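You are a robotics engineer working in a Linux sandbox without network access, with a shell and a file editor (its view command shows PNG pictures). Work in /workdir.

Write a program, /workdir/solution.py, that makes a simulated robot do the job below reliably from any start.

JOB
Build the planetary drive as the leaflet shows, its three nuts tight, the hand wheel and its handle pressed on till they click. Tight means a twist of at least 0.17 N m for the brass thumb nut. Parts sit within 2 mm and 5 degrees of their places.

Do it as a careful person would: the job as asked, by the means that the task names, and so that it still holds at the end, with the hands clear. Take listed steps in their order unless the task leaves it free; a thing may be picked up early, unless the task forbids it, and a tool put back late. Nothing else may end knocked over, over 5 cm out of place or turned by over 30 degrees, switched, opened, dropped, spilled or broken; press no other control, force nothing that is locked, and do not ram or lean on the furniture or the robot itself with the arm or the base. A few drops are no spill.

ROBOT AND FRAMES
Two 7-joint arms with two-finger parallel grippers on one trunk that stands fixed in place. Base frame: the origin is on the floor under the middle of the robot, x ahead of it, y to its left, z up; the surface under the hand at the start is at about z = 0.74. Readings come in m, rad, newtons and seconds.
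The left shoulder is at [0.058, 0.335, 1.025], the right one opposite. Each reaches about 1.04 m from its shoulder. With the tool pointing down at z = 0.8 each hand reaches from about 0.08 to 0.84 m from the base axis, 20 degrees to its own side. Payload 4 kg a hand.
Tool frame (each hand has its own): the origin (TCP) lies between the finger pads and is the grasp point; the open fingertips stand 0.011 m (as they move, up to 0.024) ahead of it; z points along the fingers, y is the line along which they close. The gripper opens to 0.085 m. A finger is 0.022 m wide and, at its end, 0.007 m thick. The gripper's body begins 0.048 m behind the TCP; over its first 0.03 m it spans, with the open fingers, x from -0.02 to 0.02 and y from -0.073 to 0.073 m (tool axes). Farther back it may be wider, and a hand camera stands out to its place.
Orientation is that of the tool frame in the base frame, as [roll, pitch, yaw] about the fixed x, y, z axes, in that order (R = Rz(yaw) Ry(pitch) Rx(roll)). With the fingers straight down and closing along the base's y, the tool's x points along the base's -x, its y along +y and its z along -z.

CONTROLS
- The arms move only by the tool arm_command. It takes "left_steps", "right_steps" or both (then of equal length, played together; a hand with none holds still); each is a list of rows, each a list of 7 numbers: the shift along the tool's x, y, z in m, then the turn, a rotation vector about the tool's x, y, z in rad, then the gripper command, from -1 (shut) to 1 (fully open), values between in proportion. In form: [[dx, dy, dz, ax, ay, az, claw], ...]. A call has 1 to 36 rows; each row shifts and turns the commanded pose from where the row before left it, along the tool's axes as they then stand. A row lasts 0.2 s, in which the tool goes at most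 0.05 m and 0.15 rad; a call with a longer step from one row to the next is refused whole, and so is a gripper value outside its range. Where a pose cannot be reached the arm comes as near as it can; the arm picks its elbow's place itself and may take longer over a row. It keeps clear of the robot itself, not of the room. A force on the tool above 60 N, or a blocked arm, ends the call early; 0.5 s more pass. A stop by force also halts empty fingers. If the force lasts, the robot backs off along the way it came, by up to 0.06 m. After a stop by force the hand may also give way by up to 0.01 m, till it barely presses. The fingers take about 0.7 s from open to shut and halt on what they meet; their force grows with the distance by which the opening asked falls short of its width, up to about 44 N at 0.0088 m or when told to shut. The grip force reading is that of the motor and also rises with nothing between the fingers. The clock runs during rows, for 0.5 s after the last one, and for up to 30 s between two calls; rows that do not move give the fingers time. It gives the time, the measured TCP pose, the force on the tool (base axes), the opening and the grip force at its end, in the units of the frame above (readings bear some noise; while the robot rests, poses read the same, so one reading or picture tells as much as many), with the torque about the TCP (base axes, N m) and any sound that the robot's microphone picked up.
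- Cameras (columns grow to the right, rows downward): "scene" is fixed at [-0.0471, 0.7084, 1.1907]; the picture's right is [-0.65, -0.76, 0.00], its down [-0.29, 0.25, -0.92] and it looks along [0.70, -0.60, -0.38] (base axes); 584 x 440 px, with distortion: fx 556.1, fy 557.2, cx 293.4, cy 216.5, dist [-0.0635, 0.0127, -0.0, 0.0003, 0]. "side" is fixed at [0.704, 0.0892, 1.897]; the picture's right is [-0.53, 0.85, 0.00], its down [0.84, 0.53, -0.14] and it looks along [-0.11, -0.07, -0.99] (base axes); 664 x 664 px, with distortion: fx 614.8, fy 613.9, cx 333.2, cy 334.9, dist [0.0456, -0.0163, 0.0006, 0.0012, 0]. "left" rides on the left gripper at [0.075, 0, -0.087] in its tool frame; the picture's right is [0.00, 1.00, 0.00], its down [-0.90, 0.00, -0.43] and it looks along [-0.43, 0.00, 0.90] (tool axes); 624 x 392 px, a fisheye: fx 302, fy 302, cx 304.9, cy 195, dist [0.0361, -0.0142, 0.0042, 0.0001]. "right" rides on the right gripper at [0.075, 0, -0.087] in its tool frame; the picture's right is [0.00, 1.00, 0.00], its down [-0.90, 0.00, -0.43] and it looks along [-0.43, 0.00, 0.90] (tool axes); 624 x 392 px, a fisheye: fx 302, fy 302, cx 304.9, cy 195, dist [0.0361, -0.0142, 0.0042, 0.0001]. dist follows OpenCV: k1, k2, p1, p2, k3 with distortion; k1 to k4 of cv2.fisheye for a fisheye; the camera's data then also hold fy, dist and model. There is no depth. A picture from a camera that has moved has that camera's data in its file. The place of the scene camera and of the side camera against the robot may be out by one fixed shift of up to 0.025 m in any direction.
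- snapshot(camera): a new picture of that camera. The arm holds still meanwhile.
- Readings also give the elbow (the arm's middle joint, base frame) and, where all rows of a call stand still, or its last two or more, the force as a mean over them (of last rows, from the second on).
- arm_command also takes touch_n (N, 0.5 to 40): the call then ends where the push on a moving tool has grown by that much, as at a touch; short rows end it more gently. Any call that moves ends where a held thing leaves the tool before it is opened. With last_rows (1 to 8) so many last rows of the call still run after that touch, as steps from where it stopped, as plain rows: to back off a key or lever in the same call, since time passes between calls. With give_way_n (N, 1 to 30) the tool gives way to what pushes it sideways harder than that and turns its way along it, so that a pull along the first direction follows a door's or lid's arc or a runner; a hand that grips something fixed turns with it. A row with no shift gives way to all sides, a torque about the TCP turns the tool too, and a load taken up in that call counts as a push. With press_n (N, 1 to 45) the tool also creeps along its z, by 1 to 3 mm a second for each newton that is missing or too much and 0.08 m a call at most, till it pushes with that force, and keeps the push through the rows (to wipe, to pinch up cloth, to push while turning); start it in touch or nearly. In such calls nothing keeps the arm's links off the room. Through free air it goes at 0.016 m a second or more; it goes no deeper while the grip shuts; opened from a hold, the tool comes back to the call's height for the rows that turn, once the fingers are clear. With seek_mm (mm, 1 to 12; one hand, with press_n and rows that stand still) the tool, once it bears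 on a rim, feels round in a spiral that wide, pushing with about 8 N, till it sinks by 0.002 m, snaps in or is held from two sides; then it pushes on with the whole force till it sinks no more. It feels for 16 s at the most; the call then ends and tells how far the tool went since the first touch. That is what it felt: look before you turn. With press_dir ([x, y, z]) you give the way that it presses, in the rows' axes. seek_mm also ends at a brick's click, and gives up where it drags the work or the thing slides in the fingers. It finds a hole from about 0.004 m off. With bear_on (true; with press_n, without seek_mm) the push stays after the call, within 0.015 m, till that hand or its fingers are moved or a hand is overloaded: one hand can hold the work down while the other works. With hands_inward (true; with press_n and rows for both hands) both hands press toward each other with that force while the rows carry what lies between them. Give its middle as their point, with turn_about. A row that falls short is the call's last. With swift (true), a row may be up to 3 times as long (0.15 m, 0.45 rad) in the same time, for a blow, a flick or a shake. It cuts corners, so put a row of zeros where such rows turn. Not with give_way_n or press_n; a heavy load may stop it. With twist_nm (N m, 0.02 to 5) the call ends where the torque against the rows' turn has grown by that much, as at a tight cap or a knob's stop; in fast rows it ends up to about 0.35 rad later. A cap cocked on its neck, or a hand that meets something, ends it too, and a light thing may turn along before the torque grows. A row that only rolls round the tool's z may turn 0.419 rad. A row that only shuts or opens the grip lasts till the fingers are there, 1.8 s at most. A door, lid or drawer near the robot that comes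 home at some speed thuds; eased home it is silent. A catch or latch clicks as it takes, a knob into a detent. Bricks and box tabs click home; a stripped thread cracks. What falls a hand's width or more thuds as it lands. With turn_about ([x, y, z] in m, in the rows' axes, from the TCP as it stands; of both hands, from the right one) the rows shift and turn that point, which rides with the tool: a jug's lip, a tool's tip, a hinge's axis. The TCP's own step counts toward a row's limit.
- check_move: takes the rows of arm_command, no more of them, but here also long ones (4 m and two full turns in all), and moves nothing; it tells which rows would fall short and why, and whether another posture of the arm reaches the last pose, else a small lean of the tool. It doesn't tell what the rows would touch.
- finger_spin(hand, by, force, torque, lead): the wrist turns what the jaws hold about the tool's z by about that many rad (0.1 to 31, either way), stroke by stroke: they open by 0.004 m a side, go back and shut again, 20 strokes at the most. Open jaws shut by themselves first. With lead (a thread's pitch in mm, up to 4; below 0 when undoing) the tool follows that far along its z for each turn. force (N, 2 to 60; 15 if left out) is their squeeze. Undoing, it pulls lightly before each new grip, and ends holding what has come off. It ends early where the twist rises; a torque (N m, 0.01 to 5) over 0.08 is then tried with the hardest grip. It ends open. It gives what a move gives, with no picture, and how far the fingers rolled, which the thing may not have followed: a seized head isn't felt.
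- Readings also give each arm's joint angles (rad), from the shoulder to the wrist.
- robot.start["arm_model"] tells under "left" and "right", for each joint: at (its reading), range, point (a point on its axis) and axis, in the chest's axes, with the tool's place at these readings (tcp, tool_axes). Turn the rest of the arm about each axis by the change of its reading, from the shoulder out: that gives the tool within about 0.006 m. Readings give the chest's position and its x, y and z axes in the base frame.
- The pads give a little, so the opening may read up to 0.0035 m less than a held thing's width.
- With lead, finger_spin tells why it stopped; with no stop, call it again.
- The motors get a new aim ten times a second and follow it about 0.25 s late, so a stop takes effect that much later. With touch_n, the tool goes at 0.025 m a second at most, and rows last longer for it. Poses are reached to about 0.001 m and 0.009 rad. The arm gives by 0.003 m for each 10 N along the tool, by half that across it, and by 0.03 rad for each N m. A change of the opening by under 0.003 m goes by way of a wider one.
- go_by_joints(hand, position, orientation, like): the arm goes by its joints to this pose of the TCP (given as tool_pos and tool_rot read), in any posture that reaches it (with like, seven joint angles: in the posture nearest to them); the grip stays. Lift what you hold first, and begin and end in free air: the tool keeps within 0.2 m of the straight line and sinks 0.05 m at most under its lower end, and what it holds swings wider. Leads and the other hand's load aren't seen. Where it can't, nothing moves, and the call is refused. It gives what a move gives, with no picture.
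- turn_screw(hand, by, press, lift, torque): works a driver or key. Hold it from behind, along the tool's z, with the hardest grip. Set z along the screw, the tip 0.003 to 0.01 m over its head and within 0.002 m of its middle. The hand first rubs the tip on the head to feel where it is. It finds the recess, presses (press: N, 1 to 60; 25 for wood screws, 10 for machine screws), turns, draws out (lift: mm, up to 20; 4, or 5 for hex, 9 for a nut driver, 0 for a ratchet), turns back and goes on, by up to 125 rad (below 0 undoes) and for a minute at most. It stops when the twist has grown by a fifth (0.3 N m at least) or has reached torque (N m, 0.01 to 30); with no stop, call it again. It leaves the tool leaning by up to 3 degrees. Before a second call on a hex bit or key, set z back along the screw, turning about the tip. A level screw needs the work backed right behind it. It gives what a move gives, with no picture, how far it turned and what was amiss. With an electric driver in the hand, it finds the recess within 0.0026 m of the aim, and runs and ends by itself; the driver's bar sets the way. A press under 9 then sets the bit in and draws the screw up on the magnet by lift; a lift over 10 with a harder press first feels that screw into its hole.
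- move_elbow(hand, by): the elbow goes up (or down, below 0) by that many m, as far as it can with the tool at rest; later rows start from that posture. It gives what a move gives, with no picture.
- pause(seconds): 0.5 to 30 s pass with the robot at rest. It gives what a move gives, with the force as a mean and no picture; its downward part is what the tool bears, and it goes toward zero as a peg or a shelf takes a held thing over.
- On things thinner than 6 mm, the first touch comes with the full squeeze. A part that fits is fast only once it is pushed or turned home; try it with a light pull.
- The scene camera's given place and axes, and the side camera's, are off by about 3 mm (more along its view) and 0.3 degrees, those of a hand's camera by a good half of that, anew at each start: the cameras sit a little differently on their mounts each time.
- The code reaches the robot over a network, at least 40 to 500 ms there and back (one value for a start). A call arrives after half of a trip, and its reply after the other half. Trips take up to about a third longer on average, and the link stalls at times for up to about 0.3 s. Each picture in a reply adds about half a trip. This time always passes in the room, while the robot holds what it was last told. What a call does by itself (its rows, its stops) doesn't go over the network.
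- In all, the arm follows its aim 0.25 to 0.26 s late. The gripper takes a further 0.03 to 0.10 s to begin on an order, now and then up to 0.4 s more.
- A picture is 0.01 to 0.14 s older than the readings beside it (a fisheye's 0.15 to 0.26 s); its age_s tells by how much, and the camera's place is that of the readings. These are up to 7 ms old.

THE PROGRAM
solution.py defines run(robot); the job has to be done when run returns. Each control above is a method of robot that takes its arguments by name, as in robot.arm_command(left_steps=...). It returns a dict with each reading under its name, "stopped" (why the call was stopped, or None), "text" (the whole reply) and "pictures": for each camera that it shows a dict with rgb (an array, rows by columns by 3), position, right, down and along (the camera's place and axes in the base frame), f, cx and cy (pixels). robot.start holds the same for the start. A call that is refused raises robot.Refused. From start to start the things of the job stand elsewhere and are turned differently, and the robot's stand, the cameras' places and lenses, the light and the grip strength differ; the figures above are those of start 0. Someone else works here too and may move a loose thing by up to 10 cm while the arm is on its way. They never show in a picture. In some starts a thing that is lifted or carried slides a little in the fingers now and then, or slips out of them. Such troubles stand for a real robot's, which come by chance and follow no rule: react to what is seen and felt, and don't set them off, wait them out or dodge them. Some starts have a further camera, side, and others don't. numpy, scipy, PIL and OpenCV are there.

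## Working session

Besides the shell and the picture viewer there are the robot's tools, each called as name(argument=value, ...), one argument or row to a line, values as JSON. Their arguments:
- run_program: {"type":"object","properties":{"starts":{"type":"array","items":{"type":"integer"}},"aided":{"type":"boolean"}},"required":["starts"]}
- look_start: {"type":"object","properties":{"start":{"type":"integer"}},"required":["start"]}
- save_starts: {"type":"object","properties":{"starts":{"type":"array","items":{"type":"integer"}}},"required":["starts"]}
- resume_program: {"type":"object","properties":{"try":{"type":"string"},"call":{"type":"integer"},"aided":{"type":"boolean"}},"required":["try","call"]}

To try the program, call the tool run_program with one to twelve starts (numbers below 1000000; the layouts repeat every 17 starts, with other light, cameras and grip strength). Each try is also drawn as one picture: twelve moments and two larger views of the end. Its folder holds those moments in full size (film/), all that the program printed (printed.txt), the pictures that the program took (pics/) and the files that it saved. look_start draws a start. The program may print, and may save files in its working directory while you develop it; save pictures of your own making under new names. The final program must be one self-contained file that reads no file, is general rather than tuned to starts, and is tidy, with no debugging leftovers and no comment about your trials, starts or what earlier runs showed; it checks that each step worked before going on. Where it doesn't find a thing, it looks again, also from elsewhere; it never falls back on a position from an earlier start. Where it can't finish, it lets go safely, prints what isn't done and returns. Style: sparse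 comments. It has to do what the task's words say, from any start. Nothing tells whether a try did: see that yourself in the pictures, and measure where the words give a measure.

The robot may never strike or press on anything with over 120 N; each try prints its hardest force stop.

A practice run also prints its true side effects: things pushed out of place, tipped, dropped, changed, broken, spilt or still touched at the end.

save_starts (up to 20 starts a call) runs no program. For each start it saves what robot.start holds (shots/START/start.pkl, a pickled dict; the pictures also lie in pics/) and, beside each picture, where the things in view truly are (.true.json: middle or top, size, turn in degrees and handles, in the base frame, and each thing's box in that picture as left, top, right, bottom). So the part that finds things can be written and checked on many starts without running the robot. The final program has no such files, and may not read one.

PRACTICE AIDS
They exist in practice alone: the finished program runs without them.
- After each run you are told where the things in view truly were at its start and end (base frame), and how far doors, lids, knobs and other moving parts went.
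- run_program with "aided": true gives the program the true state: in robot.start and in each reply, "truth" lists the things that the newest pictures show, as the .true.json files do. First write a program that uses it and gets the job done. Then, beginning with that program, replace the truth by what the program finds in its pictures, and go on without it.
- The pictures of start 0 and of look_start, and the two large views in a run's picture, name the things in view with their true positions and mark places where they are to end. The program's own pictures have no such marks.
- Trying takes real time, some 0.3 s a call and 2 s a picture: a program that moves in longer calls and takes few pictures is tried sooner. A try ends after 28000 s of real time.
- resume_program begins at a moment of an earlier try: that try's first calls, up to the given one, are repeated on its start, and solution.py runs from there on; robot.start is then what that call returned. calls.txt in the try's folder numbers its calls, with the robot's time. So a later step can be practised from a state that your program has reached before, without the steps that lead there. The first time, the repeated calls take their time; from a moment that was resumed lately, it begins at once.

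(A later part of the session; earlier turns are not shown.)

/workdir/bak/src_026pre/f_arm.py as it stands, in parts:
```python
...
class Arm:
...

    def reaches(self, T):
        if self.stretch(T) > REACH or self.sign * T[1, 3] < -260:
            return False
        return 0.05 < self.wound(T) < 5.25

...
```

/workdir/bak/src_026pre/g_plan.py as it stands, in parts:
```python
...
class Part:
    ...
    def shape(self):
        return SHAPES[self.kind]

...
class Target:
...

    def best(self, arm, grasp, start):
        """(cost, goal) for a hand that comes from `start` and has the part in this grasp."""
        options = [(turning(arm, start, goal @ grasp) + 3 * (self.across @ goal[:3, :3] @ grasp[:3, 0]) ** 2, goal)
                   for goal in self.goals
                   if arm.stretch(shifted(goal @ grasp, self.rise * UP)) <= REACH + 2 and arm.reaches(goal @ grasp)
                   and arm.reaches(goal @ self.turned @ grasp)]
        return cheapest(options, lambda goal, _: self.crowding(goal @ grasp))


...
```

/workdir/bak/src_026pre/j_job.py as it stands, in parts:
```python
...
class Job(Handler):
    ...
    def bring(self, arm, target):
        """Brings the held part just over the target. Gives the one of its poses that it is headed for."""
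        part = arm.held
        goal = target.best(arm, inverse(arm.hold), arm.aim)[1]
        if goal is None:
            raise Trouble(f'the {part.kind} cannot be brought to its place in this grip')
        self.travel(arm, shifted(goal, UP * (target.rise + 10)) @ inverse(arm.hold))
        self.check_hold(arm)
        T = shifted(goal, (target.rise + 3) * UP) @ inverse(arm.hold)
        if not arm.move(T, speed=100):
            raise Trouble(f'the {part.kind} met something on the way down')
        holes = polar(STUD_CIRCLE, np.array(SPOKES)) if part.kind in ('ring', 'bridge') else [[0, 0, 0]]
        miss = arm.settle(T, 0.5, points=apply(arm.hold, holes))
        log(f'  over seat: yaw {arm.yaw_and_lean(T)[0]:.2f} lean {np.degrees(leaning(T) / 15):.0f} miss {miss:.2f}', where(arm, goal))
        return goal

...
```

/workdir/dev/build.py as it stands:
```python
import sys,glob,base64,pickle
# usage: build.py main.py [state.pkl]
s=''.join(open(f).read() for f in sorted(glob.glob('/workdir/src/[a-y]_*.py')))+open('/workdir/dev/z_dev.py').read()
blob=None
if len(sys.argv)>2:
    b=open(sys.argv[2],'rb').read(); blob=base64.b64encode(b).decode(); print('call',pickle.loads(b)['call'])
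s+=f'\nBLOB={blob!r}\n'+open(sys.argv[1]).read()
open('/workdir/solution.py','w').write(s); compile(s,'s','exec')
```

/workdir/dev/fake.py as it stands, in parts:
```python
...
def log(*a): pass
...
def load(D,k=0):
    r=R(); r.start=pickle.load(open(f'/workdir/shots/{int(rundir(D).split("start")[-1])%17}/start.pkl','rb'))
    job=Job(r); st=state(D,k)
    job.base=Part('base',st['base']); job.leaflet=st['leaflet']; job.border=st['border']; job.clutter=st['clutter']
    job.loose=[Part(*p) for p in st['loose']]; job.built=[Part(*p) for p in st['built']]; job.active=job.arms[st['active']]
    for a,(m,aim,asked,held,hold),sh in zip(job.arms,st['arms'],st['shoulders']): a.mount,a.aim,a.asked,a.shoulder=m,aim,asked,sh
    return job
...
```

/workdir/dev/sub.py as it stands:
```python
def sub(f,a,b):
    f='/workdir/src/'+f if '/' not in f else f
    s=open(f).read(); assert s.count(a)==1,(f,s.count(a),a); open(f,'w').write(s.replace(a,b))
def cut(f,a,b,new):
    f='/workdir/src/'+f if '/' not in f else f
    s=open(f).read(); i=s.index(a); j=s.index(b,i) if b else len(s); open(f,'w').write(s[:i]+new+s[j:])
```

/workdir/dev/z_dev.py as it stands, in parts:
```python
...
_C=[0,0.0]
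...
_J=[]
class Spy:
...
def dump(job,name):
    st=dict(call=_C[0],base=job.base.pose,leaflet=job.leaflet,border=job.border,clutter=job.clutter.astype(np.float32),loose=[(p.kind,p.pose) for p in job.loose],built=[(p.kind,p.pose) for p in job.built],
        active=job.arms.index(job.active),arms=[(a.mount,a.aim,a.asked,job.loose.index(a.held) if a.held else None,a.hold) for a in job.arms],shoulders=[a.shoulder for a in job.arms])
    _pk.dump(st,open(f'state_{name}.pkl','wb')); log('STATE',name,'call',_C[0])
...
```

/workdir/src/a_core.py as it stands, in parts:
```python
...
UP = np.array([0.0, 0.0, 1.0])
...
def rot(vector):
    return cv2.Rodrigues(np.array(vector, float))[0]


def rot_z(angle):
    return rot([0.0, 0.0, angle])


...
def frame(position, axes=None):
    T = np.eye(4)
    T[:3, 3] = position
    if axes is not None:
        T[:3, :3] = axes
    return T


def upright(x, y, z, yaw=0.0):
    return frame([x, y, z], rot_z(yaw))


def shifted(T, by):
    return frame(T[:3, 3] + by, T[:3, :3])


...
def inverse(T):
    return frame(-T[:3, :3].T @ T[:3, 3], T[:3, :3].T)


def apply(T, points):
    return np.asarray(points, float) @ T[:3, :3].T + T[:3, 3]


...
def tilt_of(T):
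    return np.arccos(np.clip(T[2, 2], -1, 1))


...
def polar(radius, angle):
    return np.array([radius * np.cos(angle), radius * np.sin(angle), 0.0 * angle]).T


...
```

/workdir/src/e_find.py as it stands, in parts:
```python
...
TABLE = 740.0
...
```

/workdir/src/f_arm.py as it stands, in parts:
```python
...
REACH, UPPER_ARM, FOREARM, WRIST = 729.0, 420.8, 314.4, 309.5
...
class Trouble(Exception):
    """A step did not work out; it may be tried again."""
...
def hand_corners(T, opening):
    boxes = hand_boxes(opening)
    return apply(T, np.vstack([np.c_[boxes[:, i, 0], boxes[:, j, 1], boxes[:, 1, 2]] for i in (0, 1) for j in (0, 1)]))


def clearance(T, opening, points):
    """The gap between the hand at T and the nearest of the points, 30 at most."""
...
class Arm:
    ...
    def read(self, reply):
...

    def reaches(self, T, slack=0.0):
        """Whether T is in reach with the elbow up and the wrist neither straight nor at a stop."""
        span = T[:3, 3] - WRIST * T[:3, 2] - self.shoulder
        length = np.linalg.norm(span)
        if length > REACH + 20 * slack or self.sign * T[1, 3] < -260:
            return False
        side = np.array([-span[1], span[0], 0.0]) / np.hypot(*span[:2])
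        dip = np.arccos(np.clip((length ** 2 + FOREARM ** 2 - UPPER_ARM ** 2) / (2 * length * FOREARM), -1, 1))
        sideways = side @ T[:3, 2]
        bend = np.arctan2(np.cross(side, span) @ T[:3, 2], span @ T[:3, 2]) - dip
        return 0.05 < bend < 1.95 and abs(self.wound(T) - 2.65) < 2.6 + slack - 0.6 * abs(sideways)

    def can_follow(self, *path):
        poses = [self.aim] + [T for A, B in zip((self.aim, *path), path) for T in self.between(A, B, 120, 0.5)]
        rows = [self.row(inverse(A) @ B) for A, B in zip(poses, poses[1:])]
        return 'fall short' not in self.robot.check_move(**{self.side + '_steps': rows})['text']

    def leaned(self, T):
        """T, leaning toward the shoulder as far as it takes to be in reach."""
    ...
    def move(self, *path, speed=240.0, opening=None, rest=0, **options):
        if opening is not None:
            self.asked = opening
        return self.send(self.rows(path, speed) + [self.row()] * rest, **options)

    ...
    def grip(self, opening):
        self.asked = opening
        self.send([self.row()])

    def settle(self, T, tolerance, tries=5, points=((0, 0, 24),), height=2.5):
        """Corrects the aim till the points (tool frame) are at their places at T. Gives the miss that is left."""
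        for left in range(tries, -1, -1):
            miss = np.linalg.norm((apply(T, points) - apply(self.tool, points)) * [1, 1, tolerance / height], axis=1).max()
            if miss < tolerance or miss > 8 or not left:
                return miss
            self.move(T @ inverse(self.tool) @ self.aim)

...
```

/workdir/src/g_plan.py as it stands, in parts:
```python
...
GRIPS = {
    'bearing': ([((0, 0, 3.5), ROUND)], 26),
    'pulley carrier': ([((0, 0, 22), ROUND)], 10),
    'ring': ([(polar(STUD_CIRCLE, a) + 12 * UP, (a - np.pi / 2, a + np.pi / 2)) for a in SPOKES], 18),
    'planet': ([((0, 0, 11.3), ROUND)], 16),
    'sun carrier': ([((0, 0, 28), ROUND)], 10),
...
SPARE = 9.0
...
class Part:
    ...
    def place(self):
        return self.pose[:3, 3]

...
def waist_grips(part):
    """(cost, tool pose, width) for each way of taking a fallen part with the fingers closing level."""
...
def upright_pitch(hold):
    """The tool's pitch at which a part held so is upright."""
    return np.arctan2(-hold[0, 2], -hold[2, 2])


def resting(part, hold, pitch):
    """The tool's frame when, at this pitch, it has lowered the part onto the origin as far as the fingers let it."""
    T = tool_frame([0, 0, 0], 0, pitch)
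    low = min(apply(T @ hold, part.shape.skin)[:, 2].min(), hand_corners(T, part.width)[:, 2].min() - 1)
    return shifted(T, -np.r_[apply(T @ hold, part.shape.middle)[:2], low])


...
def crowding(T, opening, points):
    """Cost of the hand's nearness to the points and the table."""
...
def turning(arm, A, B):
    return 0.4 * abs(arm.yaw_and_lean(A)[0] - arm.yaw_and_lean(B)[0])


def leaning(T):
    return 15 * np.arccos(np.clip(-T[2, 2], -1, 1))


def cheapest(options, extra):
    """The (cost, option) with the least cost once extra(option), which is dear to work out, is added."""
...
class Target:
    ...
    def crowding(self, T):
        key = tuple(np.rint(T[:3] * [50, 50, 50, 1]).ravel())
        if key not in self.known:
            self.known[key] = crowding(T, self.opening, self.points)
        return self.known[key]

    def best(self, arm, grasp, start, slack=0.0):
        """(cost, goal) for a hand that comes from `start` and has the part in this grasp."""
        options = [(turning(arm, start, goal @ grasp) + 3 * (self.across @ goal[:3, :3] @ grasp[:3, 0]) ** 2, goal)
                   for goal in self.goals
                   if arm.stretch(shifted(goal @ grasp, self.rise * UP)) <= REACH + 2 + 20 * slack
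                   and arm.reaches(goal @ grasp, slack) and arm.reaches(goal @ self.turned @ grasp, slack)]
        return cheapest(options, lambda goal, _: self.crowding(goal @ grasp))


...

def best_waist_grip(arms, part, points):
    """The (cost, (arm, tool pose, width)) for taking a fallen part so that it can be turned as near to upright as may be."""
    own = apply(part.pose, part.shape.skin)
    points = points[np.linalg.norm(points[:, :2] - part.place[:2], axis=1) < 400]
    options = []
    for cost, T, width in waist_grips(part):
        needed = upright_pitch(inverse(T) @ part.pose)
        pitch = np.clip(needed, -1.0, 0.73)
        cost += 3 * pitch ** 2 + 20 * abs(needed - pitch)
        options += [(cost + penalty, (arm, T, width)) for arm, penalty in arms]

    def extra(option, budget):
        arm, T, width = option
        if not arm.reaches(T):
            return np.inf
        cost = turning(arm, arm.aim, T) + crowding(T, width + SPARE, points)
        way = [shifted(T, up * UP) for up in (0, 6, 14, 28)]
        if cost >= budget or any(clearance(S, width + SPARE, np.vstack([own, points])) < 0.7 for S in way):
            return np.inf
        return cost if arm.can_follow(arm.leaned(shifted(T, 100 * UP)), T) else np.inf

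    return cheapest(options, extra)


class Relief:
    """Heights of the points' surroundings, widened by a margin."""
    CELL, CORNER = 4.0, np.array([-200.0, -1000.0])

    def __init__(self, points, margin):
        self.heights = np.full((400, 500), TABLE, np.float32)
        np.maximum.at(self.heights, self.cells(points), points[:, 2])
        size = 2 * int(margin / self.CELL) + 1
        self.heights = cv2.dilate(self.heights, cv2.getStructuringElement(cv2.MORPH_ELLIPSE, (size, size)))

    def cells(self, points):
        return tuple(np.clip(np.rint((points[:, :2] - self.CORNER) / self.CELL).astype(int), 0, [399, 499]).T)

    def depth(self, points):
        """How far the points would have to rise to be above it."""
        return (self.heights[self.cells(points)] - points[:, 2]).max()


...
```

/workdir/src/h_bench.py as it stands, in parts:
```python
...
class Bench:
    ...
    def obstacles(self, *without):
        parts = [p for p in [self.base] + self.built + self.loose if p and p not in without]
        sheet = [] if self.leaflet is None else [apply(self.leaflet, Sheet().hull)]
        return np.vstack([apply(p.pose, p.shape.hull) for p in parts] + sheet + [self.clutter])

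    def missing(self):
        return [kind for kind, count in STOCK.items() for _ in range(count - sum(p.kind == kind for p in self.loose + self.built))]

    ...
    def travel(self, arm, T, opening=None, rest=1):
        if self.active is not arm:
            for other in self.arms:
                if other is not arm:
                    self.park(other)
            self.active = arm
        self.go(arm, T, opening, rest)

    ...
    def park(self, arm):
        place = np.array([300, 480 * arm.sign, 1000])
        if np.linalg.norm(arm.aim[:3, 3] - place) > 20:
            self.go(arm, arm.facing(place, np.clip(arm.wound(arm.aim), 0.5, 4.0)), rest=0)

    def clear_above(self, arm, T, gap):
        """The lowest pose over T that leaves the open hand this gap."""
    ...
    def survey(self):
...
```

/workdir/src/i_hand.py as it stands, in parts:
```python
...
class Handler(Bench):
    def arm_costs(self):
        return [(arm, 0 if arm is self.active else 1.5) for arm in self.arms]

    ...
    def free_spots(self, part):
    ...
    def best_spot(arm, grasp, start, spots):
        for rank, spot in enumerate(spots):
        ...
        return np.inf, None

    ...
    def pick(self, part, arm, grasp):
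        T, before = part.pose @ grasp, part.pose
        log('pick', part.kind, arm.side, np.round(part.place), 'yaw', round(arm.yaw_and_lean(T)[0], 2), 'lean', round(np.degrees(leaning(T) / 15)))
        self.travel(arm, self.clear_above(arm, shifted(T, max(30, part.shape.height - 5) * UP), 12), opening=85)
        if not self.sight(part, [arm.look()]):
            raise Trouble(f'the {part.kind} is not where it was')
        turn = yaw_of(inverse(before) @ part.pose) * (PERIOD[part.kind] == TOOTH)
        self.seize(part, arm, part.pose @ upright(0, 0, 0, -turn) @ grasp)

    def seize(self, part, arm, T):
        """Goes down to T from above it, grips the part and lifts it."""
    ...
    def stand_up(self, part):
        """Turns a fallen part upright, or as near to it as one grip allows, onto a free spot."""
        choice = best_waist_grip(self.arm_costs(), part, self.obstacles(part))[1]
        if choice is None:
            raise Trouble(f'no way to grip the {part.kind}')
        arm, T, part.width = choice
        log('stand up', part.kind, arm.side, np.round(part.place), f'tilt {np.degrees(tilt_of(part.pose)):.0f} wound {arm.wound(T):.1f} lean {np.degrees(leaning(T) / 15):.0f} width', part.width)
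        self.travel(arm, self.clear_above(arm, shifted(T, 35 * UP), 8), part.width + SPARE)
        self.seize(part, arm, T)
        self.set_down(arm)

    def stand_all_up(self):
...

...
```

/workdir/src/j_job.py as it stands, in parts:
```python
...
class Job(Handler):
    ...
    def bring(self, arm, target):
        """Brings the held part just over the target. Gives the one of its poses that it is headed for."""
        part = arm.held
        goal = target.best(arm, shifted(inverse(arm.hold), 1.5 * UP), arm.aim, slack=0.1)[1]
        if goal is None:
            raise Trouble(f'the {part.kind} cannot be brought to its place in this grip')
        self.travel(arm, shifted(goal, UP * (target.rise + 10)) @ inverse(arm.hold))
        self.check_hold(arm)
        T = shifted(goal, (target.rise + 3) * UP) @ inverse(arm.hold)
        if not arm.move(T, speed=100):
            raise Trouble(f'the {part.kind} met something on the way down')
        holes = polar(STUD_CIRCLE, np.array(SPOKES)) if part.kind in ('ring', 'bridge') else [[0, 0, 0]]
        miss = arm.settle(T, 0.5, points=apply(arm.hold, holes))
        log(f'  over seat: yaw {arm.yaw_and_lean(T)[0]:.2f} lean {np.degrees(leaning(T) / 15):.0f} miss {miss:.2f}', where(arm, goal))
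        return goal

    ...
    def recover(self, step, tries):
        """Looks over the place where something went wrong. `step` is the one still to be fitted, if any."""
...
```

```bash
cd /workdir; cat > /tmp/e4.py <<'EOF'
exec(open('/workdir/dev/sub.py').read())
sub('g_plan.py',"def best(self, arm, grasp, start, slack=0.0):","def best(self, arm, grasp, start):")
sub('g_plan.py',"""<= REACH + 2 + 20 * slack
                   and arm.reaches(goal @ grasp, slack) and arm.reaches(goal @ self.turned @ grasp, slack)]""","""<= REACH + 2
                   and arm.reaches(goal @ grasp) and arm.reaches(goal @ self.turned @ grasp)]""")
sub('f_arm.py',"def reaches(self, T, slack=0.0):","def reaches(self, T):")
sub('f_arm.py',"if length > REACH + 20 * slack or","if length > REACH or")
sub('f_arm.py',"< 2.6 + slack - 0.6","< 2.6 - 0.6")
sub('j_job.py',", arm.aim, slack=0.1)[1]",", arm.aim)[1]")
EOF
python /tmp/e4.py; cat > dev/main4.py <<'EOF'
def run(robot):
    robot=Spy(robot)
    job=Job(robot); _J.append(job)
    rng=np.random.default_rng(int(abs(job.arms[0].tool[0,3])*1000)%1000)
    res=[]
    try:
        job.survey(); dump(job,'00')
        kinds=list(rng.permutation(['planet','nut','handle','sun','sun carrier','wheel','bearing','pulley carrier','nut','planet']))[:6]
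        for kind in kinds:
            try:
                log('===== TEST',kind)
                best=(np.inf,None)
                for part in [p for p in job.loose if p.kind==kind]:
                    own=apply(part.pose,part.shape.skin); pts=job.obstacles(part)
                    opts=[(c-3*(leaning(T)/15)**2+10*abs(leaning(T)/15-0.85)+pen,(a,T,w,part)) for c,T,w in waist_grips(part) if leaning(T)>8 for a,pen in job.arm_costs()]
                    def extra(o,b):
                        a,T,w,_=o
                        if not a.reaches(T) or crowding(T,w+SPARE,pts)>3 or any(clearance(shifted(T,u*UP),w+SPARE,own)<0.7 for u in (0,6,14)): return np.inf
                        return 0 if a.can_follow(a.leaned(shifted(T,100*UP)),T) else np.inf
                    best=min(best,cheapest(opts,extra),key=lambda b:b[0])
                if best[1] is None: log('skip'); continue
                arm,T,w,part=best[1]; part.width=w
                job.travel(arm,job.clear_above(arm,shifted(T,35*UP),8),w+SPARE); job.seize(part,arm,T)
                p0=upright_pitch(arm.hold); H=resting(part,arm.hold,-np.sign(p0)*rng.uniform(0.7,0.85))
                for k in range(60):
                    spot=job.base.place+polar(rng.uniform(130,260),np.pi+rng.uniform(-1.7,1.7))
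                    T=upright(*spot[:2],TABLE+rng.choice([12,30,70]),rng.uniform(0,6.3))@H
                    if arm.reaches(T) and clearance(T,w+20,job.obstacles(part))>15 and cKDTree(job.obstacles(part)[:,:2]).query(spot[:2])[0]>part.shape.radius+8 and arm.can_follow(T): break
                job.travel(arm,T); arm.grip(w+16); arm.grip(0)
                log('DROPPED',kind,np.round(apply(arm.tool@arm.hold,part.shape.middle)),'tilt',np.degrees(tilt_of(arm.tool@arm.hold)))
            except Trouble as t: log('SETUP TROUBLE',t)
            t0=_C[1]
            for tries in range(1,5):
                try:
                    job.recover(None,tries); job.stand_all_up(); break
                except (Trouble,robot.Refused) as t: log('TROUBLE',t)
            ok=not job.missing() and all(p.standing for p in job.loose)
            log('RESULT',kind,ok,tries,round(_C[1]-t0)); res.append(f'{kind}:{ok}:{tries}')
            if not ok: break
        job.park(job.active); print(res)
    except Exception:
        log(_tb.format_exc()); print(res,_tb.format_exc()[-300:])
EOF
python dev/build.py dev/main4.py; cat > /tmp/t1.py <<'EOF'
import sys; sys.argv=['x']; __name__='x'
exec(open('/workdir/dev/fake.py').read())
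Arm.can_follow=lambda s,*p: True
job=load('021_start35')
for kind,tilt in (('nut',90),('nut',180),('planet',139),('planet',90),('planet',180),('sun',108),('handle',86),('handle',180),('wheel',160),('bearing',90),('sun carrier',50),('sun carrier',180),('pulley carrier',180),('pulley carrier',70),('ring',25),('ring',180),('bridge',25),('bridge',180)):
  out=[]
  for az in (0,1.57,3.14):
    part=[p for p in job.loose if p.kind==kind][0]; old=part.pose
    T=frame([480,60,0],rot_z(az)@rot([0,np.radians(tilt),0])); part.pose=shifted(T,UP*(TABLE-apply(T,part.shape.skin)[:,2].min()))
    t=time.time(); c,ch=best_waist_grip(job.arm_costs(),part,job.obstacles(*job.loose))
    if ch is None: out.append('none'); part.pose=old; continue
    arm,T,w=ch; part.width=w; hold=inverse(T)@part.pose; need=upright_pitch(hold); spots=job.free_spots(part)
    for limit in np.radians([58,50,42,34,20]):
        g=resting(part,hold,np.clip(need,-limit,limit)); goal=job.best_spot(arm,g,T,spots)[1]
        if goal is not None: break
    F=goal@g@hold
    out.append(f'{arm.side[0]} w{w} L{np.degrees(leaning(T)/15):.0f} ->{np.degrees(tilt_of(F)):.0f} fall {apply(F,part.shape.skin)[:,2].min()-TABLE:.0f} {time.time()-t:.1f}s')
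    part.pose=old; part.width=GRIPS[kind][1]
  print(kind,tilt,' | '.join(out))
EOF
python /tmp/t1.py
```

```text
nut 90 r w24 L30 ->2 fall 5 0.1s | r w24 L36 ->0 fall 7 0.0s | r w24 L36 ->0 fall 2 0.0s
nut 180 r w24 L54 ->84 fall 3 0.2s | r w24 L54 ->84 fall 3 0.2s | r w24 L54 ->84 fall 3 0.2s
planet 139 r w33 L12 ->69 fall 0 0.2s | r w33 L36 ->45 fall 0 0.1s | r w33 L36 ->45 fall 0 0.0s
planet 90 r w33 L30 ->2 fall 7 0.2s | r w33 L36 ->0 fall 9 0.0s | r w33 L36 ->0 fall 9 0.1s
planet 180 r w33 L60 ->78 fall 0 0.4s | r w33 L60 ->78 fall 0 0.4s | r w33 L60 ->78 fall 0 0.4s
sun 108 r w33 L30 ->20 fall 2 0.3s | l w33 L60 ->6 fall 6 0.1s | r w33 L36 ->14 fall 5 0.1s
handle 86 r w19 L30 ->0 fall 2 0.0s | r w19 L30 ->0 fall 0 0.0s | r w19 L36 ->0 fall 0 0.0s
handle 180 r w19 L60 ->78 fall 4 0.2s | r w19 L60 ->78 fall 4 0.2s | r w19 L60 ->78 fall 4 0.2s
wheel 160 l w54 L36 ->66 fall 0 0.1s | l w54 L60 ->50 fall 0 0.0s | r w54 L36 ->66 fall 0 0.0s
bearing 90 r w26 L30 ->2 fall 9 0.1s | r w26 L36 ->0 fall 10 0.0s | r w26 L36 ->0 fall 10 0.0s
sun carrier 50 none | none | none
sun carrier 180 r w33 L48 ->74 fall -0 0.4s | r w33 L48 ->74 fall 0 0.4s | r w33 L48 ->74 fall 0 0.4s
pulley carrier 180 l w39 L48 ->74 fall 0 0.4s | r w39 L60 ->78 fall 0 0.4s | r w39 L48 ->74 fall -0 0.4s
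pulley carrier 70 none | none | none
ring 25 r w18 L24 ->0 fall 0 0.1s | r w18 L24 ->0 fall 0 0.1s | r w18 L24 ->0 fall 0 0.1s
ring 180 r w18 L12 ->110 fall 7 4.7s | r w18 L12 ->110 fall 7 4.3s | r w18 L12 ->110 fall 7 4.1s
bridge 25 r w14 L6 ->22 fall 0 0.1s | r w14 L6 ->22 fall 0 0.1s | r w14 L6 ->22 fall 0 0.1s
bridge 180 r w14 L42 ->80 fall 0 0.1s | r w14 L42 ->80 fall 0 0.1s | r w14 L42 ->80 fall 0 0.1s
```

```bash
cd /workdir; cat > /tmp/t2.py <<'EOF'
import sys; sys.argv=['x']; __name__='x'
exec(open('/workdir/dev/fake.py').read())
job=load('021_start35')
part=[p for p in job.loose if p.kind=='sun carrier'][0]
T=frame([480,60,0],rot_z(1.57)@rot([0,np.radians(50),0])); part.pose=shifted(T,UP*(TABLE-apply(T,part.shape.skin)[:,2].min()))
own=apply(part.pose,part.shape.skin); print(part.pose)
for c,T,w in waist_grips(part):
    if w==10 and abs(upright_pitch(inverse(T)@part.pose))<0.3:
        print(round(c,1),w,round(np.degrees(upright_pitch(inverse(T)@part.pose))),[a.reaches(T) for a in job.arms],crowding(T,19,job.obstacles(*job.loose)),[round(clearance(shifted(T,u*UP),19,own),1) for u in (0,6,14,28)])
EOF
python /tmp/t2.py | head -30
```

```text
[[  0.00051187  -0.99999968   0.00061002 480.        ]
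 [  0.64278741   0.00079633   0.7660442   60.        ]
 [ -0.76604444   0.           0.64278761 756.03437142]
 [  0.           0.           0.           1.        ]]
2.7 10 -10 [np.True_, False] 0.0 [np.float64(0.4), np.float64(0.6), np.float64(0.0), np.float64(5.6)]
2.9 10 -10 [np.True_, False] 0.0 [np.float64(2.8), np.float64(0.6), np.float64(1.2), np.float64(6.9)]
3.3 10 -10 [np.True_, False] 0.0 [np.float64(1.2), np.float64(0.0), np.float64(1.2), np.float64(7.1)]
3.7 10 -10 [np.True_, False] 0.0 [np.float64(0.0), np.float64(0.0), np.float64(1.7), np.float64(8.1)]
3.9 10 -10 [np.True_, False] 0.0 [np.float64(0.0), np.float64(0.0), np.float64(2.7), np.float64(9.2)]
2.1 10 -4 [np.True_, False] 0.0 [np.float64(1.4), np.float64(0.3), np.float64(0.0), np.float64(6.0)]
2.3 10 -4 [np.True_, False] 0.0 [np.float64(3.9), np.float64(0.3), np.float64(1.1), np.float64(7.5)]
2.7 10 -4 [np.True_, False] 0.0 [np.float64(1.0), np.float64(0.0), np.float64(1.1), np.float64(7.6)]
3.1 10 -4 [np.True_, False] 0.0 [np.float64(0.0), np.float64(0.0), np.float64(1.6), np.float64(8.3)]
3.3 10 -4 [np.True_, False] 0.0 [np.float64(0.0), np.float64(0.0), np.float64(2.6), np.float64(9.3)]
1.5 10 2 [np.True_, False] 0.0 [np.float64(2.0), np.float64(0.0), np.float64(0.0), np.float64(6.3)]
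1.8 10 2 [np.True_, False] 0.0 [np.float64(3.7), np.float64(0.0), np.float64(0.7), np.float64(8.1)]
2.2 10 2 [np.True_, False] 0.0 [np.float64(0.2), np.float64(0.0), np.float64(0.7), np.float64(8.1)]
2.5 10 2 [np.True_, False] 0.0 [np.float64(0.0), np.float64(0.0), np.float64(1.2), np.float64(8.6)]
2.7 10 2 [np.True_, False] 0.0 [np.float64(0.0), np.float64(0.0), np.float64(2.2), np.float64(9.5)]
1.0 10 8 [np.True_, False] 0.0 [np.float64(0.9), np.float64(0.0), np.float64(0.0), np.float64(6.7)]
1.3 10 8 [np.True_, False] 0.0 [np.float64(2.8), np.float64(0.0), np.float64(0.0), np.float64(8.5)]
1.7 10 8 [np.True_, False] 0.0 [np.float64(0.0), np.float64(0.0), np.float64(0.0), np.float64(8.5)]
2.0 10 8 [np.True_, False] 0.0 [np.float64(0.0), np.float64(0.0), np.float64(0.5), np.float64(8.9)]
2.2 10 8 [np.True_, False] 0.0 [np.float64(0.0), np.float64(0.0), np.float64(1.5), np.float64(9.7)]
0.6 10 14 [np.True_, False] 0.0 [np.float64(0.0), np.float64(0.0), np.float64(0.0), np.float64(6.9)]
0.8 10 14 [np.True_, False] 0.0 [np.float64(1.9), np.float64(0.0), np.float64(0.0), np.float64(8.8)]
1.2 10 14 [np.True_, False] 0.0 [np.float64(0.0), np.float64(0.0), np.float64(0.0), np.float64(8.8)]
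1.6 10 14 [np.True_, False] 0.0 [np.float64(0.0), np.float64(0.0), np.float64(0.0), np.float64(9.2)]
1.8 10 14 [np.True_, False] 0.0 [np.float64(0.0), np.float64(0.0), np.float64(0.7), np.float64(10.0)]
0.6 10 -14 [np.False_, False] 0.0 [np.float64(0.0), np.float64(0.0), np.float64(0.0), np.float64(6.9)]
```

```bash
cd /workdir; cat > /tmp/e5.py <<'EOF'
exec(open('/workdir/dev/sub.py').read())
cut('g_plan.py',"def best_waist_grip(","class Relief:",'''def best_waist_grip(arms, part, points):
    """The (cost, (arm, tool pose, width, shift to come from)) for turning a fallen part as near to upright as may be."""
    points = points[np.linalg.norm(points[:, :2] - part.place[:2], axis=1) < 400]
    everything = np.vstack([points, apply(part.pose, part.shape.skin)])
    options = []
    for cost, T, width in waist_grips(part):
        hold = inverse(T) @ part.pose
        needed = upright_pitch(hold)
        pitch = np.clip(needed, -1.0, 0.73)
        cost += 3 * pitch ** 2 + 20 * abs(needed - pitch) + 30 * hold[1, 2] ** 2
        options += [(cost + penalty + dearer, (arm, T, width, 26 * way))
                    for arm, penalty in arms for way, dearer in ((UP, 0), (-T[:3, 2], 0.5))]

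    def extra(option, budget):
        arm, T, width, lead = option
        if not arm.reaches(T):
            return np.inf
        cost = turning(arm, arm.aim, T) + crowding(T, width + SPARE, points)
        way = (0 * lead, lead / 4, lead / 2, lead, lead + 15 * UP)
        if cost >= budget or any(clearance(shifted(T, by), width + SPARE, everything) < 0.7 for by in way):
            return np.inf
        return cost if arm.can_follow(arm.leaned(shifted(T, lead + 80 * UP)), T) else np.inf

    return cheapest(options, extra)


''')
cut('i_hand.py',"        self.seize(part, arm, part.pose @","        arm.grip(0)",'''        T = part.pose @ upright(0, 0, 0, -turn) @ grasp
        self.seize(part, arm, T, UP * np.clip(TABLE + part.shape.height + 4 - hand_corners(T, part.width)[:, 2].min(), 12, 22))

    def seize(self, part, arm, T, lead):
        """Comes down to T shifted by `lead`, goes on to T, grips the part and lifts it."""
        start, way = shifted(T, lead), lead / np.linalg.norm(lead)
        arm.move(arm.leaned(shifted(start, (arm.aim[2, 3] - start[2, 3]) * UP)), opening=part.width + SPARE, rest=1)
        arm.move(start)
        arm.settle(start, 1.2, 2)
        arm.move(shifted(arm.aim, way * (way @ (T - arm.tool)[:3, 3])), touch_n=5)
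        if way @ (arm.tool - T)[:3, 3] > 2.5 and arm.reply['stopped']:
            raise Trouble(f'the fingers met something over the {part.kind}')
''')
sub('i_hand.py',"arm, T, part.width = choice","arm, T, part.width, lead = choice")
sub('i_hand.py',"shifted(T, 35 * UP), 8), part.width + SPARE)\n        self.seize(part, arm, T)","shifted(T, lead + 10 * UP), 8), part.width + SPARE)\n        self.seize(part, arm, T, lead)")
sub('/workdir/dev/main4.py',"job.seize(part,arm,T)","job.seize(part,arm,T,22*UP)")
sub('/tmp/t1.py',"arm,T,w=ch;","arm,T,w,ld=ch;")
EOF
python /tmp/e5.py; python /tmp/t1.py | tail -8; python dev/build.py dev/main4.py
```

```text
sun carrier 50 r w10 L30 ->0 fall 0 0.3s | r w10 L30 ->0 fall -0 0.2s | r w10 L30 ->0 fall 0 0.2s
sun carrier 180 r w33 L48 ->74 fall -0 0.4s | r w33 L48 ->74 fall 0 0.4s | r w33 L48 ->74 fall 0 0.4s
pulley carrier 180 l w39 L48 ->74 fall 0 0.5s | r w39 L60 ->78 fall 0 0.5s | r w39 L48 ->74 fall -0 0.5s
pulley carrier 70 none | l w10 L54 ->0 fall 0 0.3s | none
ring 25 r w18 L24 ->0 fall 0 0.2s | r w18 L24 ->0 fall 0 0.1s | r w18 L24 ->0 fall 0 0.1s
ring 180 r w18 L12 ->110 fall 7 8.4s | r w18 L12 ->110 fall 7 7.4s | r w18 L12 ->110 fall 7 7.0s
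bridge 25 r w14 L12 ->0 fall 4 0.1s | r w14 L12 ->0 fall 4 0.1s | r w14 L12 ->0 fall 4 0.1s
bridge 180 r w14 L42 ->80 fall 0 0.1s | r w14 L42 ->80 fall 0 0.1s | r w14 L42 ->80 fall 0 0.1s
```

run_program(
  starts=[61,64,66,67],
  aided=true,
)

```text
start 61: the program ran to its end; ended at 665 s after 292 calls; force stops 0; side effects: none; picture: runs/026_start61/film.png
truly, at the start (base frame, m): ball bearing middle [0.522, -0.008, 0.744], turned 99.0 degrees; ball bearing middle [0.576, -0.297, 0.744], turned 95.0 degrees; pulley carrier middle [0.552, 0.234, 0.758], turned 74.0 degrees; sun carrier middle [0.654, -0.097, 0.761], turned 1.0 degrees; ring gear middle [0.463, 0.407, 0.752], turned -93.0 degrees; planet gear middle [0.467, -0.048, 0.749], turned -79.0 degrees; planet gear middle [0.763, -0.03, 0.749], turned 37.0 degrees; planet gear middle [0.971, -0.217, 0.749], turned -173.0 degrees; ring gear middle [0.73, 0.248, 0.752], turned 153.0 degrees; planet gear middle [0.458, 0.013, 0.749], turned -170.0 degrees; planet gear middle [0.465, 0.146, 0.749], turned 20.0 degrees; planet gear middle [0.534, -0.133, 0.749], turned 62.0 degrees; sun gear middle [0.606, -0.222, 0.765], turned 38.0 degrees; bearing bridge middle [0.723, 0.466, 0.746], turned -3.0 degrees; brass thumb nut middle [0.737, -0.344, 0.747], turned -1.0 degrees; brass thumb nut middle [0.663, -0.181, 0.747], turned 144.0 degrees
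truly, at the end (base frame, m): ball bearing middle [0.522, -0.008, 0.744], turned 99.0 degrees; ball bearing middle [0.576, -0.297, 0.744], turned 95.0 degrees; pulley carrier middle [0.553, 0.237, 0.758], turned -176.0 degrees; sun carrier middle [0.365, 0.103, 0.761], turned 152.0 degrees; ring gear middle [0.463, 0.407, 0.752], turned -93.0 degrees; planet gear middle [0.467, -0.048, 0.749], turned -79.0 degrees; planet gear middle [0.763, -0.03, 0.749], turned 37.0 degrees; planet gear middle [0.971, -0.217, 0.749], turned -173.0 degrees; ring gear middle [0.73, 0.248, 0.752], turned 153.0 degrees; planet gear middle [0.458, 0.013, 0.749], turned -170.0 degrees; planet gear middle [0.465, 0.146, 0.749], turned 20.0 degrees; planet gear middle [0.534, -0.133, 0.749], turned 62.0 degrees; sun gear middle [0.394, 0.21, 0.765], turned -93.0 degrees; bearing bridge middle [0.723, 0.466, 0.746], turned -3.0 degrees; brass thumb nut middle [0.737, -0.344, 0.747], turned -1.0 degrees; brass thumb nut middle [0.663, -0.181, 0.747], turned 144.0 degrees
['sun carrier:True:1', 'handle:True:1', 'pulley carrier:True:1', 'sun:True:1', 'wheel:False:1']

start 64: the program ran to its end; ended at 667 s after 391 calls; force stops 0; side effects: none; picture: runs/026_start64/film.png
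truly, at the start (base frame, m): ball bearing middle [0.495, -0.151, 0.744], turned -14.0 degrees; ball bearing middle [0.628, -0.134, 0.744], turned -114.0 degrees; pulley carrier middle [0.541, 0.385, 0.758], turned 97.0 degrees; sun carrier middle [0.731, -0.205, 0.761], turned 117.0 degrees; ring gear middle [0.549, 0.245, 0.752], turned -34.0 degrees; planet gear middle [0.496, -0.024, 0.749], turned -80.0 degrees; planet gear middle [0.71, -0.105, 0.749], turned -99.0 degrees; planet gear middle [0.719, -0.461, 0.749], turned -7.0 degrees; ring gear middle [0.723, 0.192, 0.752], turned -96.0 degrees; planet gear middle [0.679, 0.081, 0.749], turned -55.0 degrees; planet gear middle [0.611, -0.246, 0.749], turned -85.0 degrees; planet gear middle [0.578, -0.454, 0.749], turned -16.0 degrees; sun gear middle [0.72, -0.292, 0.765], turned -6.0 degrees; bearing bridge middle [0.852, 0.398, 0.746], turned 75.0 degrees; brass thumb nut middle [0.591, -0.181, 0.747], turned 84.0 degrees; brass thumb nut middle [0.722, -0.042, 0.747], turned -33.0 degrees
truly, at the end (base frame, m): ball bearing middle [0.495, -0.151, 0.744], turned -14.0 degrees; ball bearing middle [0.628, -0.134, 0.744], turned -114.0 degrees; pulley carrier middle [0.478, 0.142, 0.758], turned -24.0 degrees; sun carrier middle [0.731, -0.205, 0.761], turned 117.0 degrees; ring gear middle [0.549, 0.245, 0.752], turned -34.0 degrees; planet gear middle [0.496, -0.024, 0.749], turned -80.0 degrees; planet gear middle [0.71, -0.105, 0.749], turned -99.0 degrees; planet gear middle [0.719, -0.461, 0.749], turned -7.0 degrees; ring gear middle [0.723, 0.192, 0.752], turned -96.0 degrees; planet gear middle [0.679, 0.081, 0.749], turned -55.0 degrees; planet gear middle [0.611, -0.246, 0.749], turned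 -85.0 degrees; planet gear middle [0.578, -0.454, 0.749], turned -16.0 degrees; sun gear middle [0.313, 0.021, 0.765], turned 35.0 degrees; bearing bridge middle [0.852, 0.398, 0.746], turned 75.0 degrees; brass thumb nut middle [0.591, -0.181, 0.747], turned 84.0 degrees; brass thumb nut middle [0.414, 0.002, 0.747], turned 46.0 degrees
['nut:True:1', 'pulley carrier:True:1', 'handle:True:1', 'sun:True:2', 'nut:True:1']

start 66: the program ran to its end; ended at 127 s after 57 calls; force stops 0; side effects: none; picture: runs/026_start66/film.png
truly, at the start (base frame, m): ball bearing middle [0.359, -0.061, 0.744], turned -145.0 degrees; ball bearing middle [0.692, -0.405, 0.744], turned 11.0 degrees; pulley carrier middle [0.567, 0.334, 0.758], turned 125.0 degrees; sun carrier middle [0.664, -0.111, 0.761], turned -170.0 degrees; ring gear middle [0.578, 0.175, 0.752], turned -90.0 degrees; planet gear middle [0.453, 0.147, 0.749], turned -164.0 degrees; planet gear middle [0.529, -0.28, 0.749], turned 70.0 degrees; planet gear middle [0.429, -0.049, 0.749], turned 176.0 degrees; ring gear middle [0.73, 0.192, 0.752], turned -80.0 degrees; planet gear middle [0.97, -0.207, 0.749], turned -113.0 degrees; planet gear middle [0.523, -0.148, 0.749], turned -105.0 degrees; planet gear middle [0.754, -0.048, 0.749], turned -69.0 degrees; sun gear middle [0.705, -0.227, 0.765], turned -77.0 degrees; bearing bridge middle [0.755, 0.374, 0.746], turned -61.0 degrees; brass thumb nut middle [0.74, 0.046, 0.747], turned -36.0 degrees; brass thumb nut middle [0.751, -0.373, 0.747], turned 144.0 degrees
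truly, at the end (base frame, m): ball bearing middle [0.359, -0.061, 0.744], turned -145.0 degrees; ball bearing middle [0.692, -0.405, 0.744], turned 11.0 degrees; pulley carrier middle [0.567, 0.334, 0.758], turned 125.0 degrees; sun carrier middle [0.664, -0.111, 0.761], turned -170.0 degrees; ring gear middle [0.578, 0.175, 0.752], turned -90.0 degrees; planet gear middle [0.453, 0.147, 0.749], turned -164.0 degrees; planet gear middle [0.529, -0.28, 0.749], turned 70.0 degrees; planet gear middle [0.429, -0.049, 0.749], turned 176.0 degrees; ring gear middle [0.73, 0.192, 0.752], turned -80.0 degrees; planet gear middle [0.97, -0.207, 0.749], turned -113.0 degrees; planet gear middle [0.523, -0.148, 0.749], turned -105.0 degrees; planet gear middle [0.754, -0.048, 0.749], turned -69.0 degrees; sun gear middle [0.705, -0.227, 0.765], turned -77.0 degrees; bearing bridge middle [0.755, 0.374, 0.746], turned -61.0 degrees; brass thumb nut middle [0.74, 0.046, 0.747], turned -36.0 degrees; brass thumb nut middle [0.751, -0.373, 0.747], turned 144.0 degrees
[] ^^^^^^^^^^^^^^^^^^^^^^^^^^^^^^^^^^^^^^^^^^^^^^^^
  File "solution.py", line 1175, in travel
    self.go(arm, T, opening, rest)
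    ~~~~~~~^^^^^^^^^^^^^^^^^^^^^^^
  File "solution.py", line 1191, in go
    raise Trouble(f'the {arm.side} hand fell short')
<run_path>.Trouble: the right hand fell short

start 67: the program ran to its end; ended at 620 s after 302 calls; force stops 0; side effects: none; picture: runs/026_start67/film.png
truly, at the start (base frame, m): ball bearing middle [0.507, -0.092, 0.744], turned -141.0 degrees; ball bearing middle [0.723, -0.243, 0.744], turned -65.0 degrees; pulley carrier middle [0.559, 0.502, 0.758], turned 113.0 degrees; sun carrier middle [0.682, -0.064, 0.761], turned 10.0 degrees; ring gear middle [0.492, 0.292, 0.752], turned -34.0 degrees; planet gear middle [0.499, 0.109, 0.749], turned 72.0 degrees; planet gear middle [0.779, -0.036, 0.749], turned -55.0 degrees; planet gear middle [0.605, -0.026, 0.749], turned 96.0 degrees; ring gear middle [0.702, 0.267, 0.752], turned 124.0 degrees; planet gear middle [0.415, -0.196, 0.749], turned 139.0 degrees; planet gear middle [0.569, -0.098, 0.749], turned -38.0 degrees; planet gear middle [0.398, -0.114, 0.749], turned -136.0 degrees; sun gear middle [0.819, -0.261, 0.765], turned 63.0 degrees; bearing bridge middle [0.869, 0.415, 0.746], turned -93.0 degrees; brass thumb nut middle [0.732, 0.145, 0.747], turned -112.0 degrees; brass thumb nut middle [0.587, -0.32, 0.747], turned -122.0 degrees
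truly, at the end (base frame, m): ball bearing middle [0.507, -0.092, 0.744], turned -141.0 degrees; ball bearing middle [0.723, -0.243, 0.744], turned -65.0 degrees; pulley carrier middle [0.506, 0.005, 0.758], turned -112.0 degrees; sun carrier middle [0.682, -0.064, 0.761], turned 10.0 degrees; ring gear middle [0.492, 0.292, 0.752], turned -34.0 degrees; planet gear middle [0.499, 0.109, 0.749], turned 72.0 degrees; planet gear middle [0.779, -0.036, 0.749], turned -55.0 degrees; planet gear middle [0.605, -0.026, 0.749], turned 96.0 degrees; ring gear middle [0.702, 0.267, 0.752], turned 124.0 degrees; planet gear middle [0.415, -0.196, 0.749], turned 139.0 degrees; planet gear middle [0.569, -0.098, 0.749], turned -38.0 degrees; planet gear middle [0.398, -0.114, 0.749], turned -136.0 degrees; sun gear middle [0.464, 0.276, 0.765], turned 99.0 degrees; bearing bridge middle [0.869, 0.415, 0.746], turned -93.0 degrees; brass thumb nut middle [0.414, 0.18, 0.747], turned -149.0 degrees; brass thumb nut middle [0.587, -0.32, 0.747], turned -122.0 degrees
['nut:True:1', 'pulley carrier:True:1', 'handle:True:1', 'sun:True:1', 'nut:True:1']
```

```bash
cd /workdir; for s in 61 64 67; do echo "## $s"; grep -v "(look\|stray \|  seen \|! check_move\|! arm_command \['stopped: touch" runs/026_start$s/log.txt | sed -n '/TEST/,$p' | cut -c1-150 | grep -v "gripped\|  down"; done; echo; tail -22 runs/026_start66/log.txt | cut -c1-220
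```

```text
## 61
[32 65s] ===== TEST sun carrier
[43 97s] DROPPED sun carrier [392.  57. 805.] tilt 93.62149222249631
[60 134s]   traced sun carrier score 0.56 at [343.5  96.8 757.2] tilt 74
[61 134s] stand up sun carrier right [343.  97. 757.] tilt 74 wound 0.6 lean 24 width 33
[68 148s] set down at [375.  80. 740.] needed -49 limit 58 wound 1.9
[88 191s]   traced sun carrier score 0.52 at [361.1  96.8 740.4] tilt 1
[88 191s] RESULT sun carrier True 1 95
[88 191s] ===== TEST bearing
[88 191s] skip
[88 191s] ===== TEST handle
[101 221s] DROPPED handle [502. -75. 823.] tilt 88.29316860549717
[118 256s]   traced handle score 0.42 at [ 428.8 -174.5  747.4] tilt 82
[120 256s] stand up handle right [ 429. -175.  747.] tilt 82 wound 4.8 lean 42 width 19
[127 268s] set down at [455.  80. 740.] needed 40 limit 58 wound 1.9
[129 277s]    ! arm_command ['stopped in row 1 (right hand): touch']
[147 313s]   traced handle score 0.57 at [454.4  80.1 740.5] tilt 0
[147 313s] RESULT handle True 1 92
[147 313s] ===== TEST pulley carrier
[157 337s]    ! arm_command ['heard: thud']
[158 338s] DROPPED pulley carrier [496. 242. 844.] tilt 94.30930454229947
[176 380s]   traced pulley carrier score 0.42 at [554.9 231.6 740.2] tilt 0
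[176 380s] RESULT pulley carrier True 1 41
[176 380s] ===== TEST sun
[187 405s] DROPPED sun [633. 314. 790.] tilt 90.1840074875949
[204 440s]   traced sun score 0.45 at [627.5 355.7 759.6] tilt 108
[205 440s] stand up sun left [627. 356. 760.] tilt 108 wound 4.7 lean 48 width 33
[213 453s] set down at [395. 200. 740.] needed -60 limit 58 wound 1.9
[233 499s]   traced sun score 0.46 at [393.6 209.8 740. ] tilt 0
[233 499s] RESULT sun True 1 93
[233 499s] ===== TEST wheel
[244 525s] DROPPED wheel [602. 269. 839.] tilt 92.18953254321069
[253 542s]   traced wheel score 0.00 False
[253 542s] wheel 0.22(573,182) 0.09(792,446) 0.19(547,238) 0.04(726,393) 0.11(663,437) 0.17(460,442) 0.07(735,341)
[253 542s]   traced pulley carrier score 0.00 False
[253 542s] pulley carrier 0.56(553,230)
[266 581s] wheel 0.26(575,183) 0.04(954,349) 0.09(392,461) 0.01(577,492) 0.01(442,-183) 0.03(523,-87) 0.17(337,75)
[275 604s]   traced wheel score 0.00 False
[275 604s] wheel 0.21(571,183) 0.00(693,296) 0.01(627,294)
[283 634s]   traced wheel score 0.00 False
[283 634s] wheel 0.08(961,326) 0.09(1070,285) 0.06(1019,354) 0.07(1069,451) 0.00(1029,431) 0.07(1071,252) 0.01(960,457)
[291 657s]   traced wheel score 0.00 False
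[291 657s] wheel 0.07(454,492) 0.01(440,563)
[291 657s] RESULT wheel False 1 132
## 64
[63 120s] ===== TEST bearing
[63 120s] skip
[63 120s] ===== TEST nut
[76 140s] DROPPED nut [502. 128. 785.] tilt 92.70505158932949
[93 169s]   traced nut score 0.60 at [545.3  90.8 754.8] tilt 179
[98 169s] stand up nut right [545.  91. 755.] tilt 179 wound 0.7 lean 42 width 24
[106 180s] set down at [415.   0. 740.] needed -139 limit 58 wound 1.8
[126 217s]   traced nut score 0.54 at [416.9  -7.1 751.9] tilt 90
[127 217s] stand up nut right [417.  -7. 752.] tilt 90 wound 1.8 lean 42 width 24
[134 228s] set down at [415.   0. 740.] needed -48 limit 58 wound 1.8
[138 235s] RESULT nut True 1 95
[138 235s] ===== TEST pulley carrier
[151 256s] DROPPED pulley carrier [474. 136. 797.] tilt 92.64832142285773
[168 286s]   traced pulley carrier score 0.40 at [480.9 148.5 740.5] tilt 1
[168 286s] RESULT pulley carrier True 1 30
[168 286s] ===== TEST handle
[180 312s] DROPPED handle [ 521. -244.  783.] tilt 94.82455584988779
[197 339s]   traced handle score 0.60 at [ 548.6 -270.5  765.9] tilt 180
[202 339s] stand up handle right [ 549. -271.  766.] tilt 180 wound 4.6 lean 48 width 19
[209 350s] set down at [395.  80. 740.] needed -132 limit 58 wound 4.6
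[229 386s]   traced handle score 0.45 at [373.6  88.2 747.9] tilt 85
[237 401s]   traced nut score 0.63 at [413.9   1.8 739.9] tilt 1
[239 401s] stand up handle right [374.  88. 748.] tilt 85 wound 1.3 lean 48 width 19
[246 411s] set down at [395.  80. 740.] needed 37 limit 58 wound 2.5
[248 417s]    ! arm_command ['stopped in row 1 (right hand): touch']
[266 447s]   traced handle score 0.59 at [394.7  79.9 740.3] tilt 0
[274 462s]   traced nut score 0.65 at [413.8   1.7 739.8] tilt 1
[274 462s] RESULT handle True 1 151
[274 462s] ===== TEST sun
[285 481s] DROPPED sun [353.  -7. 771.] tilt 90.58510822519479
[286 482s]    ! arm_command ['stopped in row 2 (right hand): the held thing left the tool; the commanded pose is now the measured one']
[286 482s] TROUBLE the right hand was stopped: stopped in row 2 (right hand): the held thing left the tool; the commanded pose is now the measured one
[303 513s]   traced sun score 0.51 at [338.5   1.1 759.5] tilt 108
[304 513s] stand up sun right [338.   1. 760.] tilt 108 wound 3.9 lean 48 width 33
[311 524s] set down at [315.  20. 740.] needed -60 limit 58 wound 4.7
[331 564s]   traced sun score 0.49 at [313.5  21.1 739.5] tilt 0
[331 564s] RESULT sun True 2 83
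[331 564s] ===== TEST nut
[345 587s] DROPPED nut [ 549. -248.  765.] tilt 95.62682856782813
[362 616s]   traced nut score 0.61 at [ 550.3 -263.3  750.9] tilt 89
[363 616s] stand up nut right [ 550. -263.  751.] tilt 89 wound 2.3 lean 36 width 24
[370 628s] set down at [ 395. -180.  740.] needed -54 limit 58 wound 2.0
[390 663s]   traced nut score 0.67 at [ 394.5 -180.2  739.9] tilt 0
[390 663s] RESULT nut True 1 75
## 67
[32 60s] ===== TEST bearing
[32 60s] skip
[32 60s] ===== TEST nut
[45 95s] DROPPED nut [553. -63. 825.] tilt 92.53368165739853
[62 130s]   traced nut score 0.60 at [561.2 -67.5 752. ] tilt 90
[63 130s] stand up nut right [561. -68. 752.] tilt 90 wound 1.0 lean 42 width 24
[70 142s] set down at [415. 100. 740.] needed -48 limit 58 wound 1.9
[90 185s]   traced nut score 0.65 at [415.3  99.3 739.8] tilt 1
[90 185s] RESULT nut True 1 89
[90 185s] ===== TEST pulley carrier
[102 215s] DROPPED pulley carrier [499. -26. 797.] tilt 93.04841643897552
[119 252s]   traced pulley carrier score 0.34 at [513.1   2.6 740.1] tilt 1
[119 252s] RESULT pulley carrier True 1 38
[119 252s] ===== TEST handle
[130 274s] DROPPED handle [551. -65. 823.] tilt 89.6110497392569
[147 308s]   traced handle score 0.41 at [544.7 -71.4 746.8] tilt 84
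[148 308s] stand up handle left [545. -71. 747.] tilt 84 wound 4.7 lean 30 width 19
[155 320s] set down at [415.  20. 740.] needed -54 limit 58 wound 4.4
[175 363s]   traced handle score 0.51 at [413.7  20.  740.4] tilt 1
[175 363s] RESULT handle True 1 89
[175 363s] ===== TEST sun
[186 387s] DROPPED sun [475. 275. 829.] tilt 93.96511920881699
[203 424s]   traced sun score 0.41 at [463.5 276.  739.7] tilt 0
[203 424s] RESULT sun True 1 37
[203 424s] ===== TEST nut
[216 449s] DROPPED nut [372. 169. 784.] tilt 91.73101277656396
[233 485s]   traced nut score 0.52 at [396.5 187.2 754.6] tilt 178
[241 503s]   traced nut score 0.61 at [415.1  99.2 739.6] tilt 0
[245 503s] stand up nut left [396. 187. 755.] tilt 178 wound 1.2 lean 42 width 24
[252 517s] set down at [415. 180. 740.] needed -140 limit 58 wound 4.7
[272 561s]   traced nut score 0.61 at [409.6 175.6 751.3] tilt 90
[274 561s] stand up nut left [410. 176. 751.] tilt 90 wound 4.6 lean 36 width 24
[281 573s] set down at [415. 180. 740.] needed -54 limit 58 wound 4.6
[301 614s]   traced nut score 0.54 at [413.6 179.5 739.7] tilt 0
[301 614s] RESULT nut True 1 165

    ~~~~~~~~~^^^^
  File "solution.py", line 1319, in comb
    self.look_round(self.circle(place, 170), place, 70)
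    ~~~~~~~~~~~~~~~^^^^^^^^^^^^^^^^^^^^^^^^^^^^^^^^^^^^
  File "solution.py", line 1308, in look_round
    if not self.trace(kind, views, centre, radius):
           ~~~~~~~~~~^^^^^^^^^^^^^^^^^^^^^^^^^^^^^
  File "solution.py", line 1287, in trace
    close = self.circle(part.middle, part.middle[2] - TABLE + 65 + part.shape.radius)
  File "solution.py", line 1217, in circle
    return [self.look_from(arm, over, wound) for wound in (wounds if arm.wound(arm.aim) < 2.5 else wounds[::-1])]
            ~~~~~~~~~~~~~~^^^^^^^^^^^^^^^^^^
  File "solution.py", line 1208, in look_from
    self.travel(arm, self.clear_above(arm, arm.facing(place, wound, pitch), 25), opening=85)
    ~~~~~~~~~~~^^^^^^^^^^^^^^^^^^^^^^^^^^^^^^^^^^^^^^^^^^^^^^^^^^^^^^^^^^^^^^^^^^^^^^^^^^^^^
  File "solution.py", line 1175, in travel
    self.go(arm, T, opening, rest)
    ~~~~~~~^^^^^^^^^^^^^^^^^^^^^^^
  File "solution.py", line 1191, in go
    raise Trouble(f'the {arm.side} hand fell short')
<run_path>.Trouble: the right hand fell short
```

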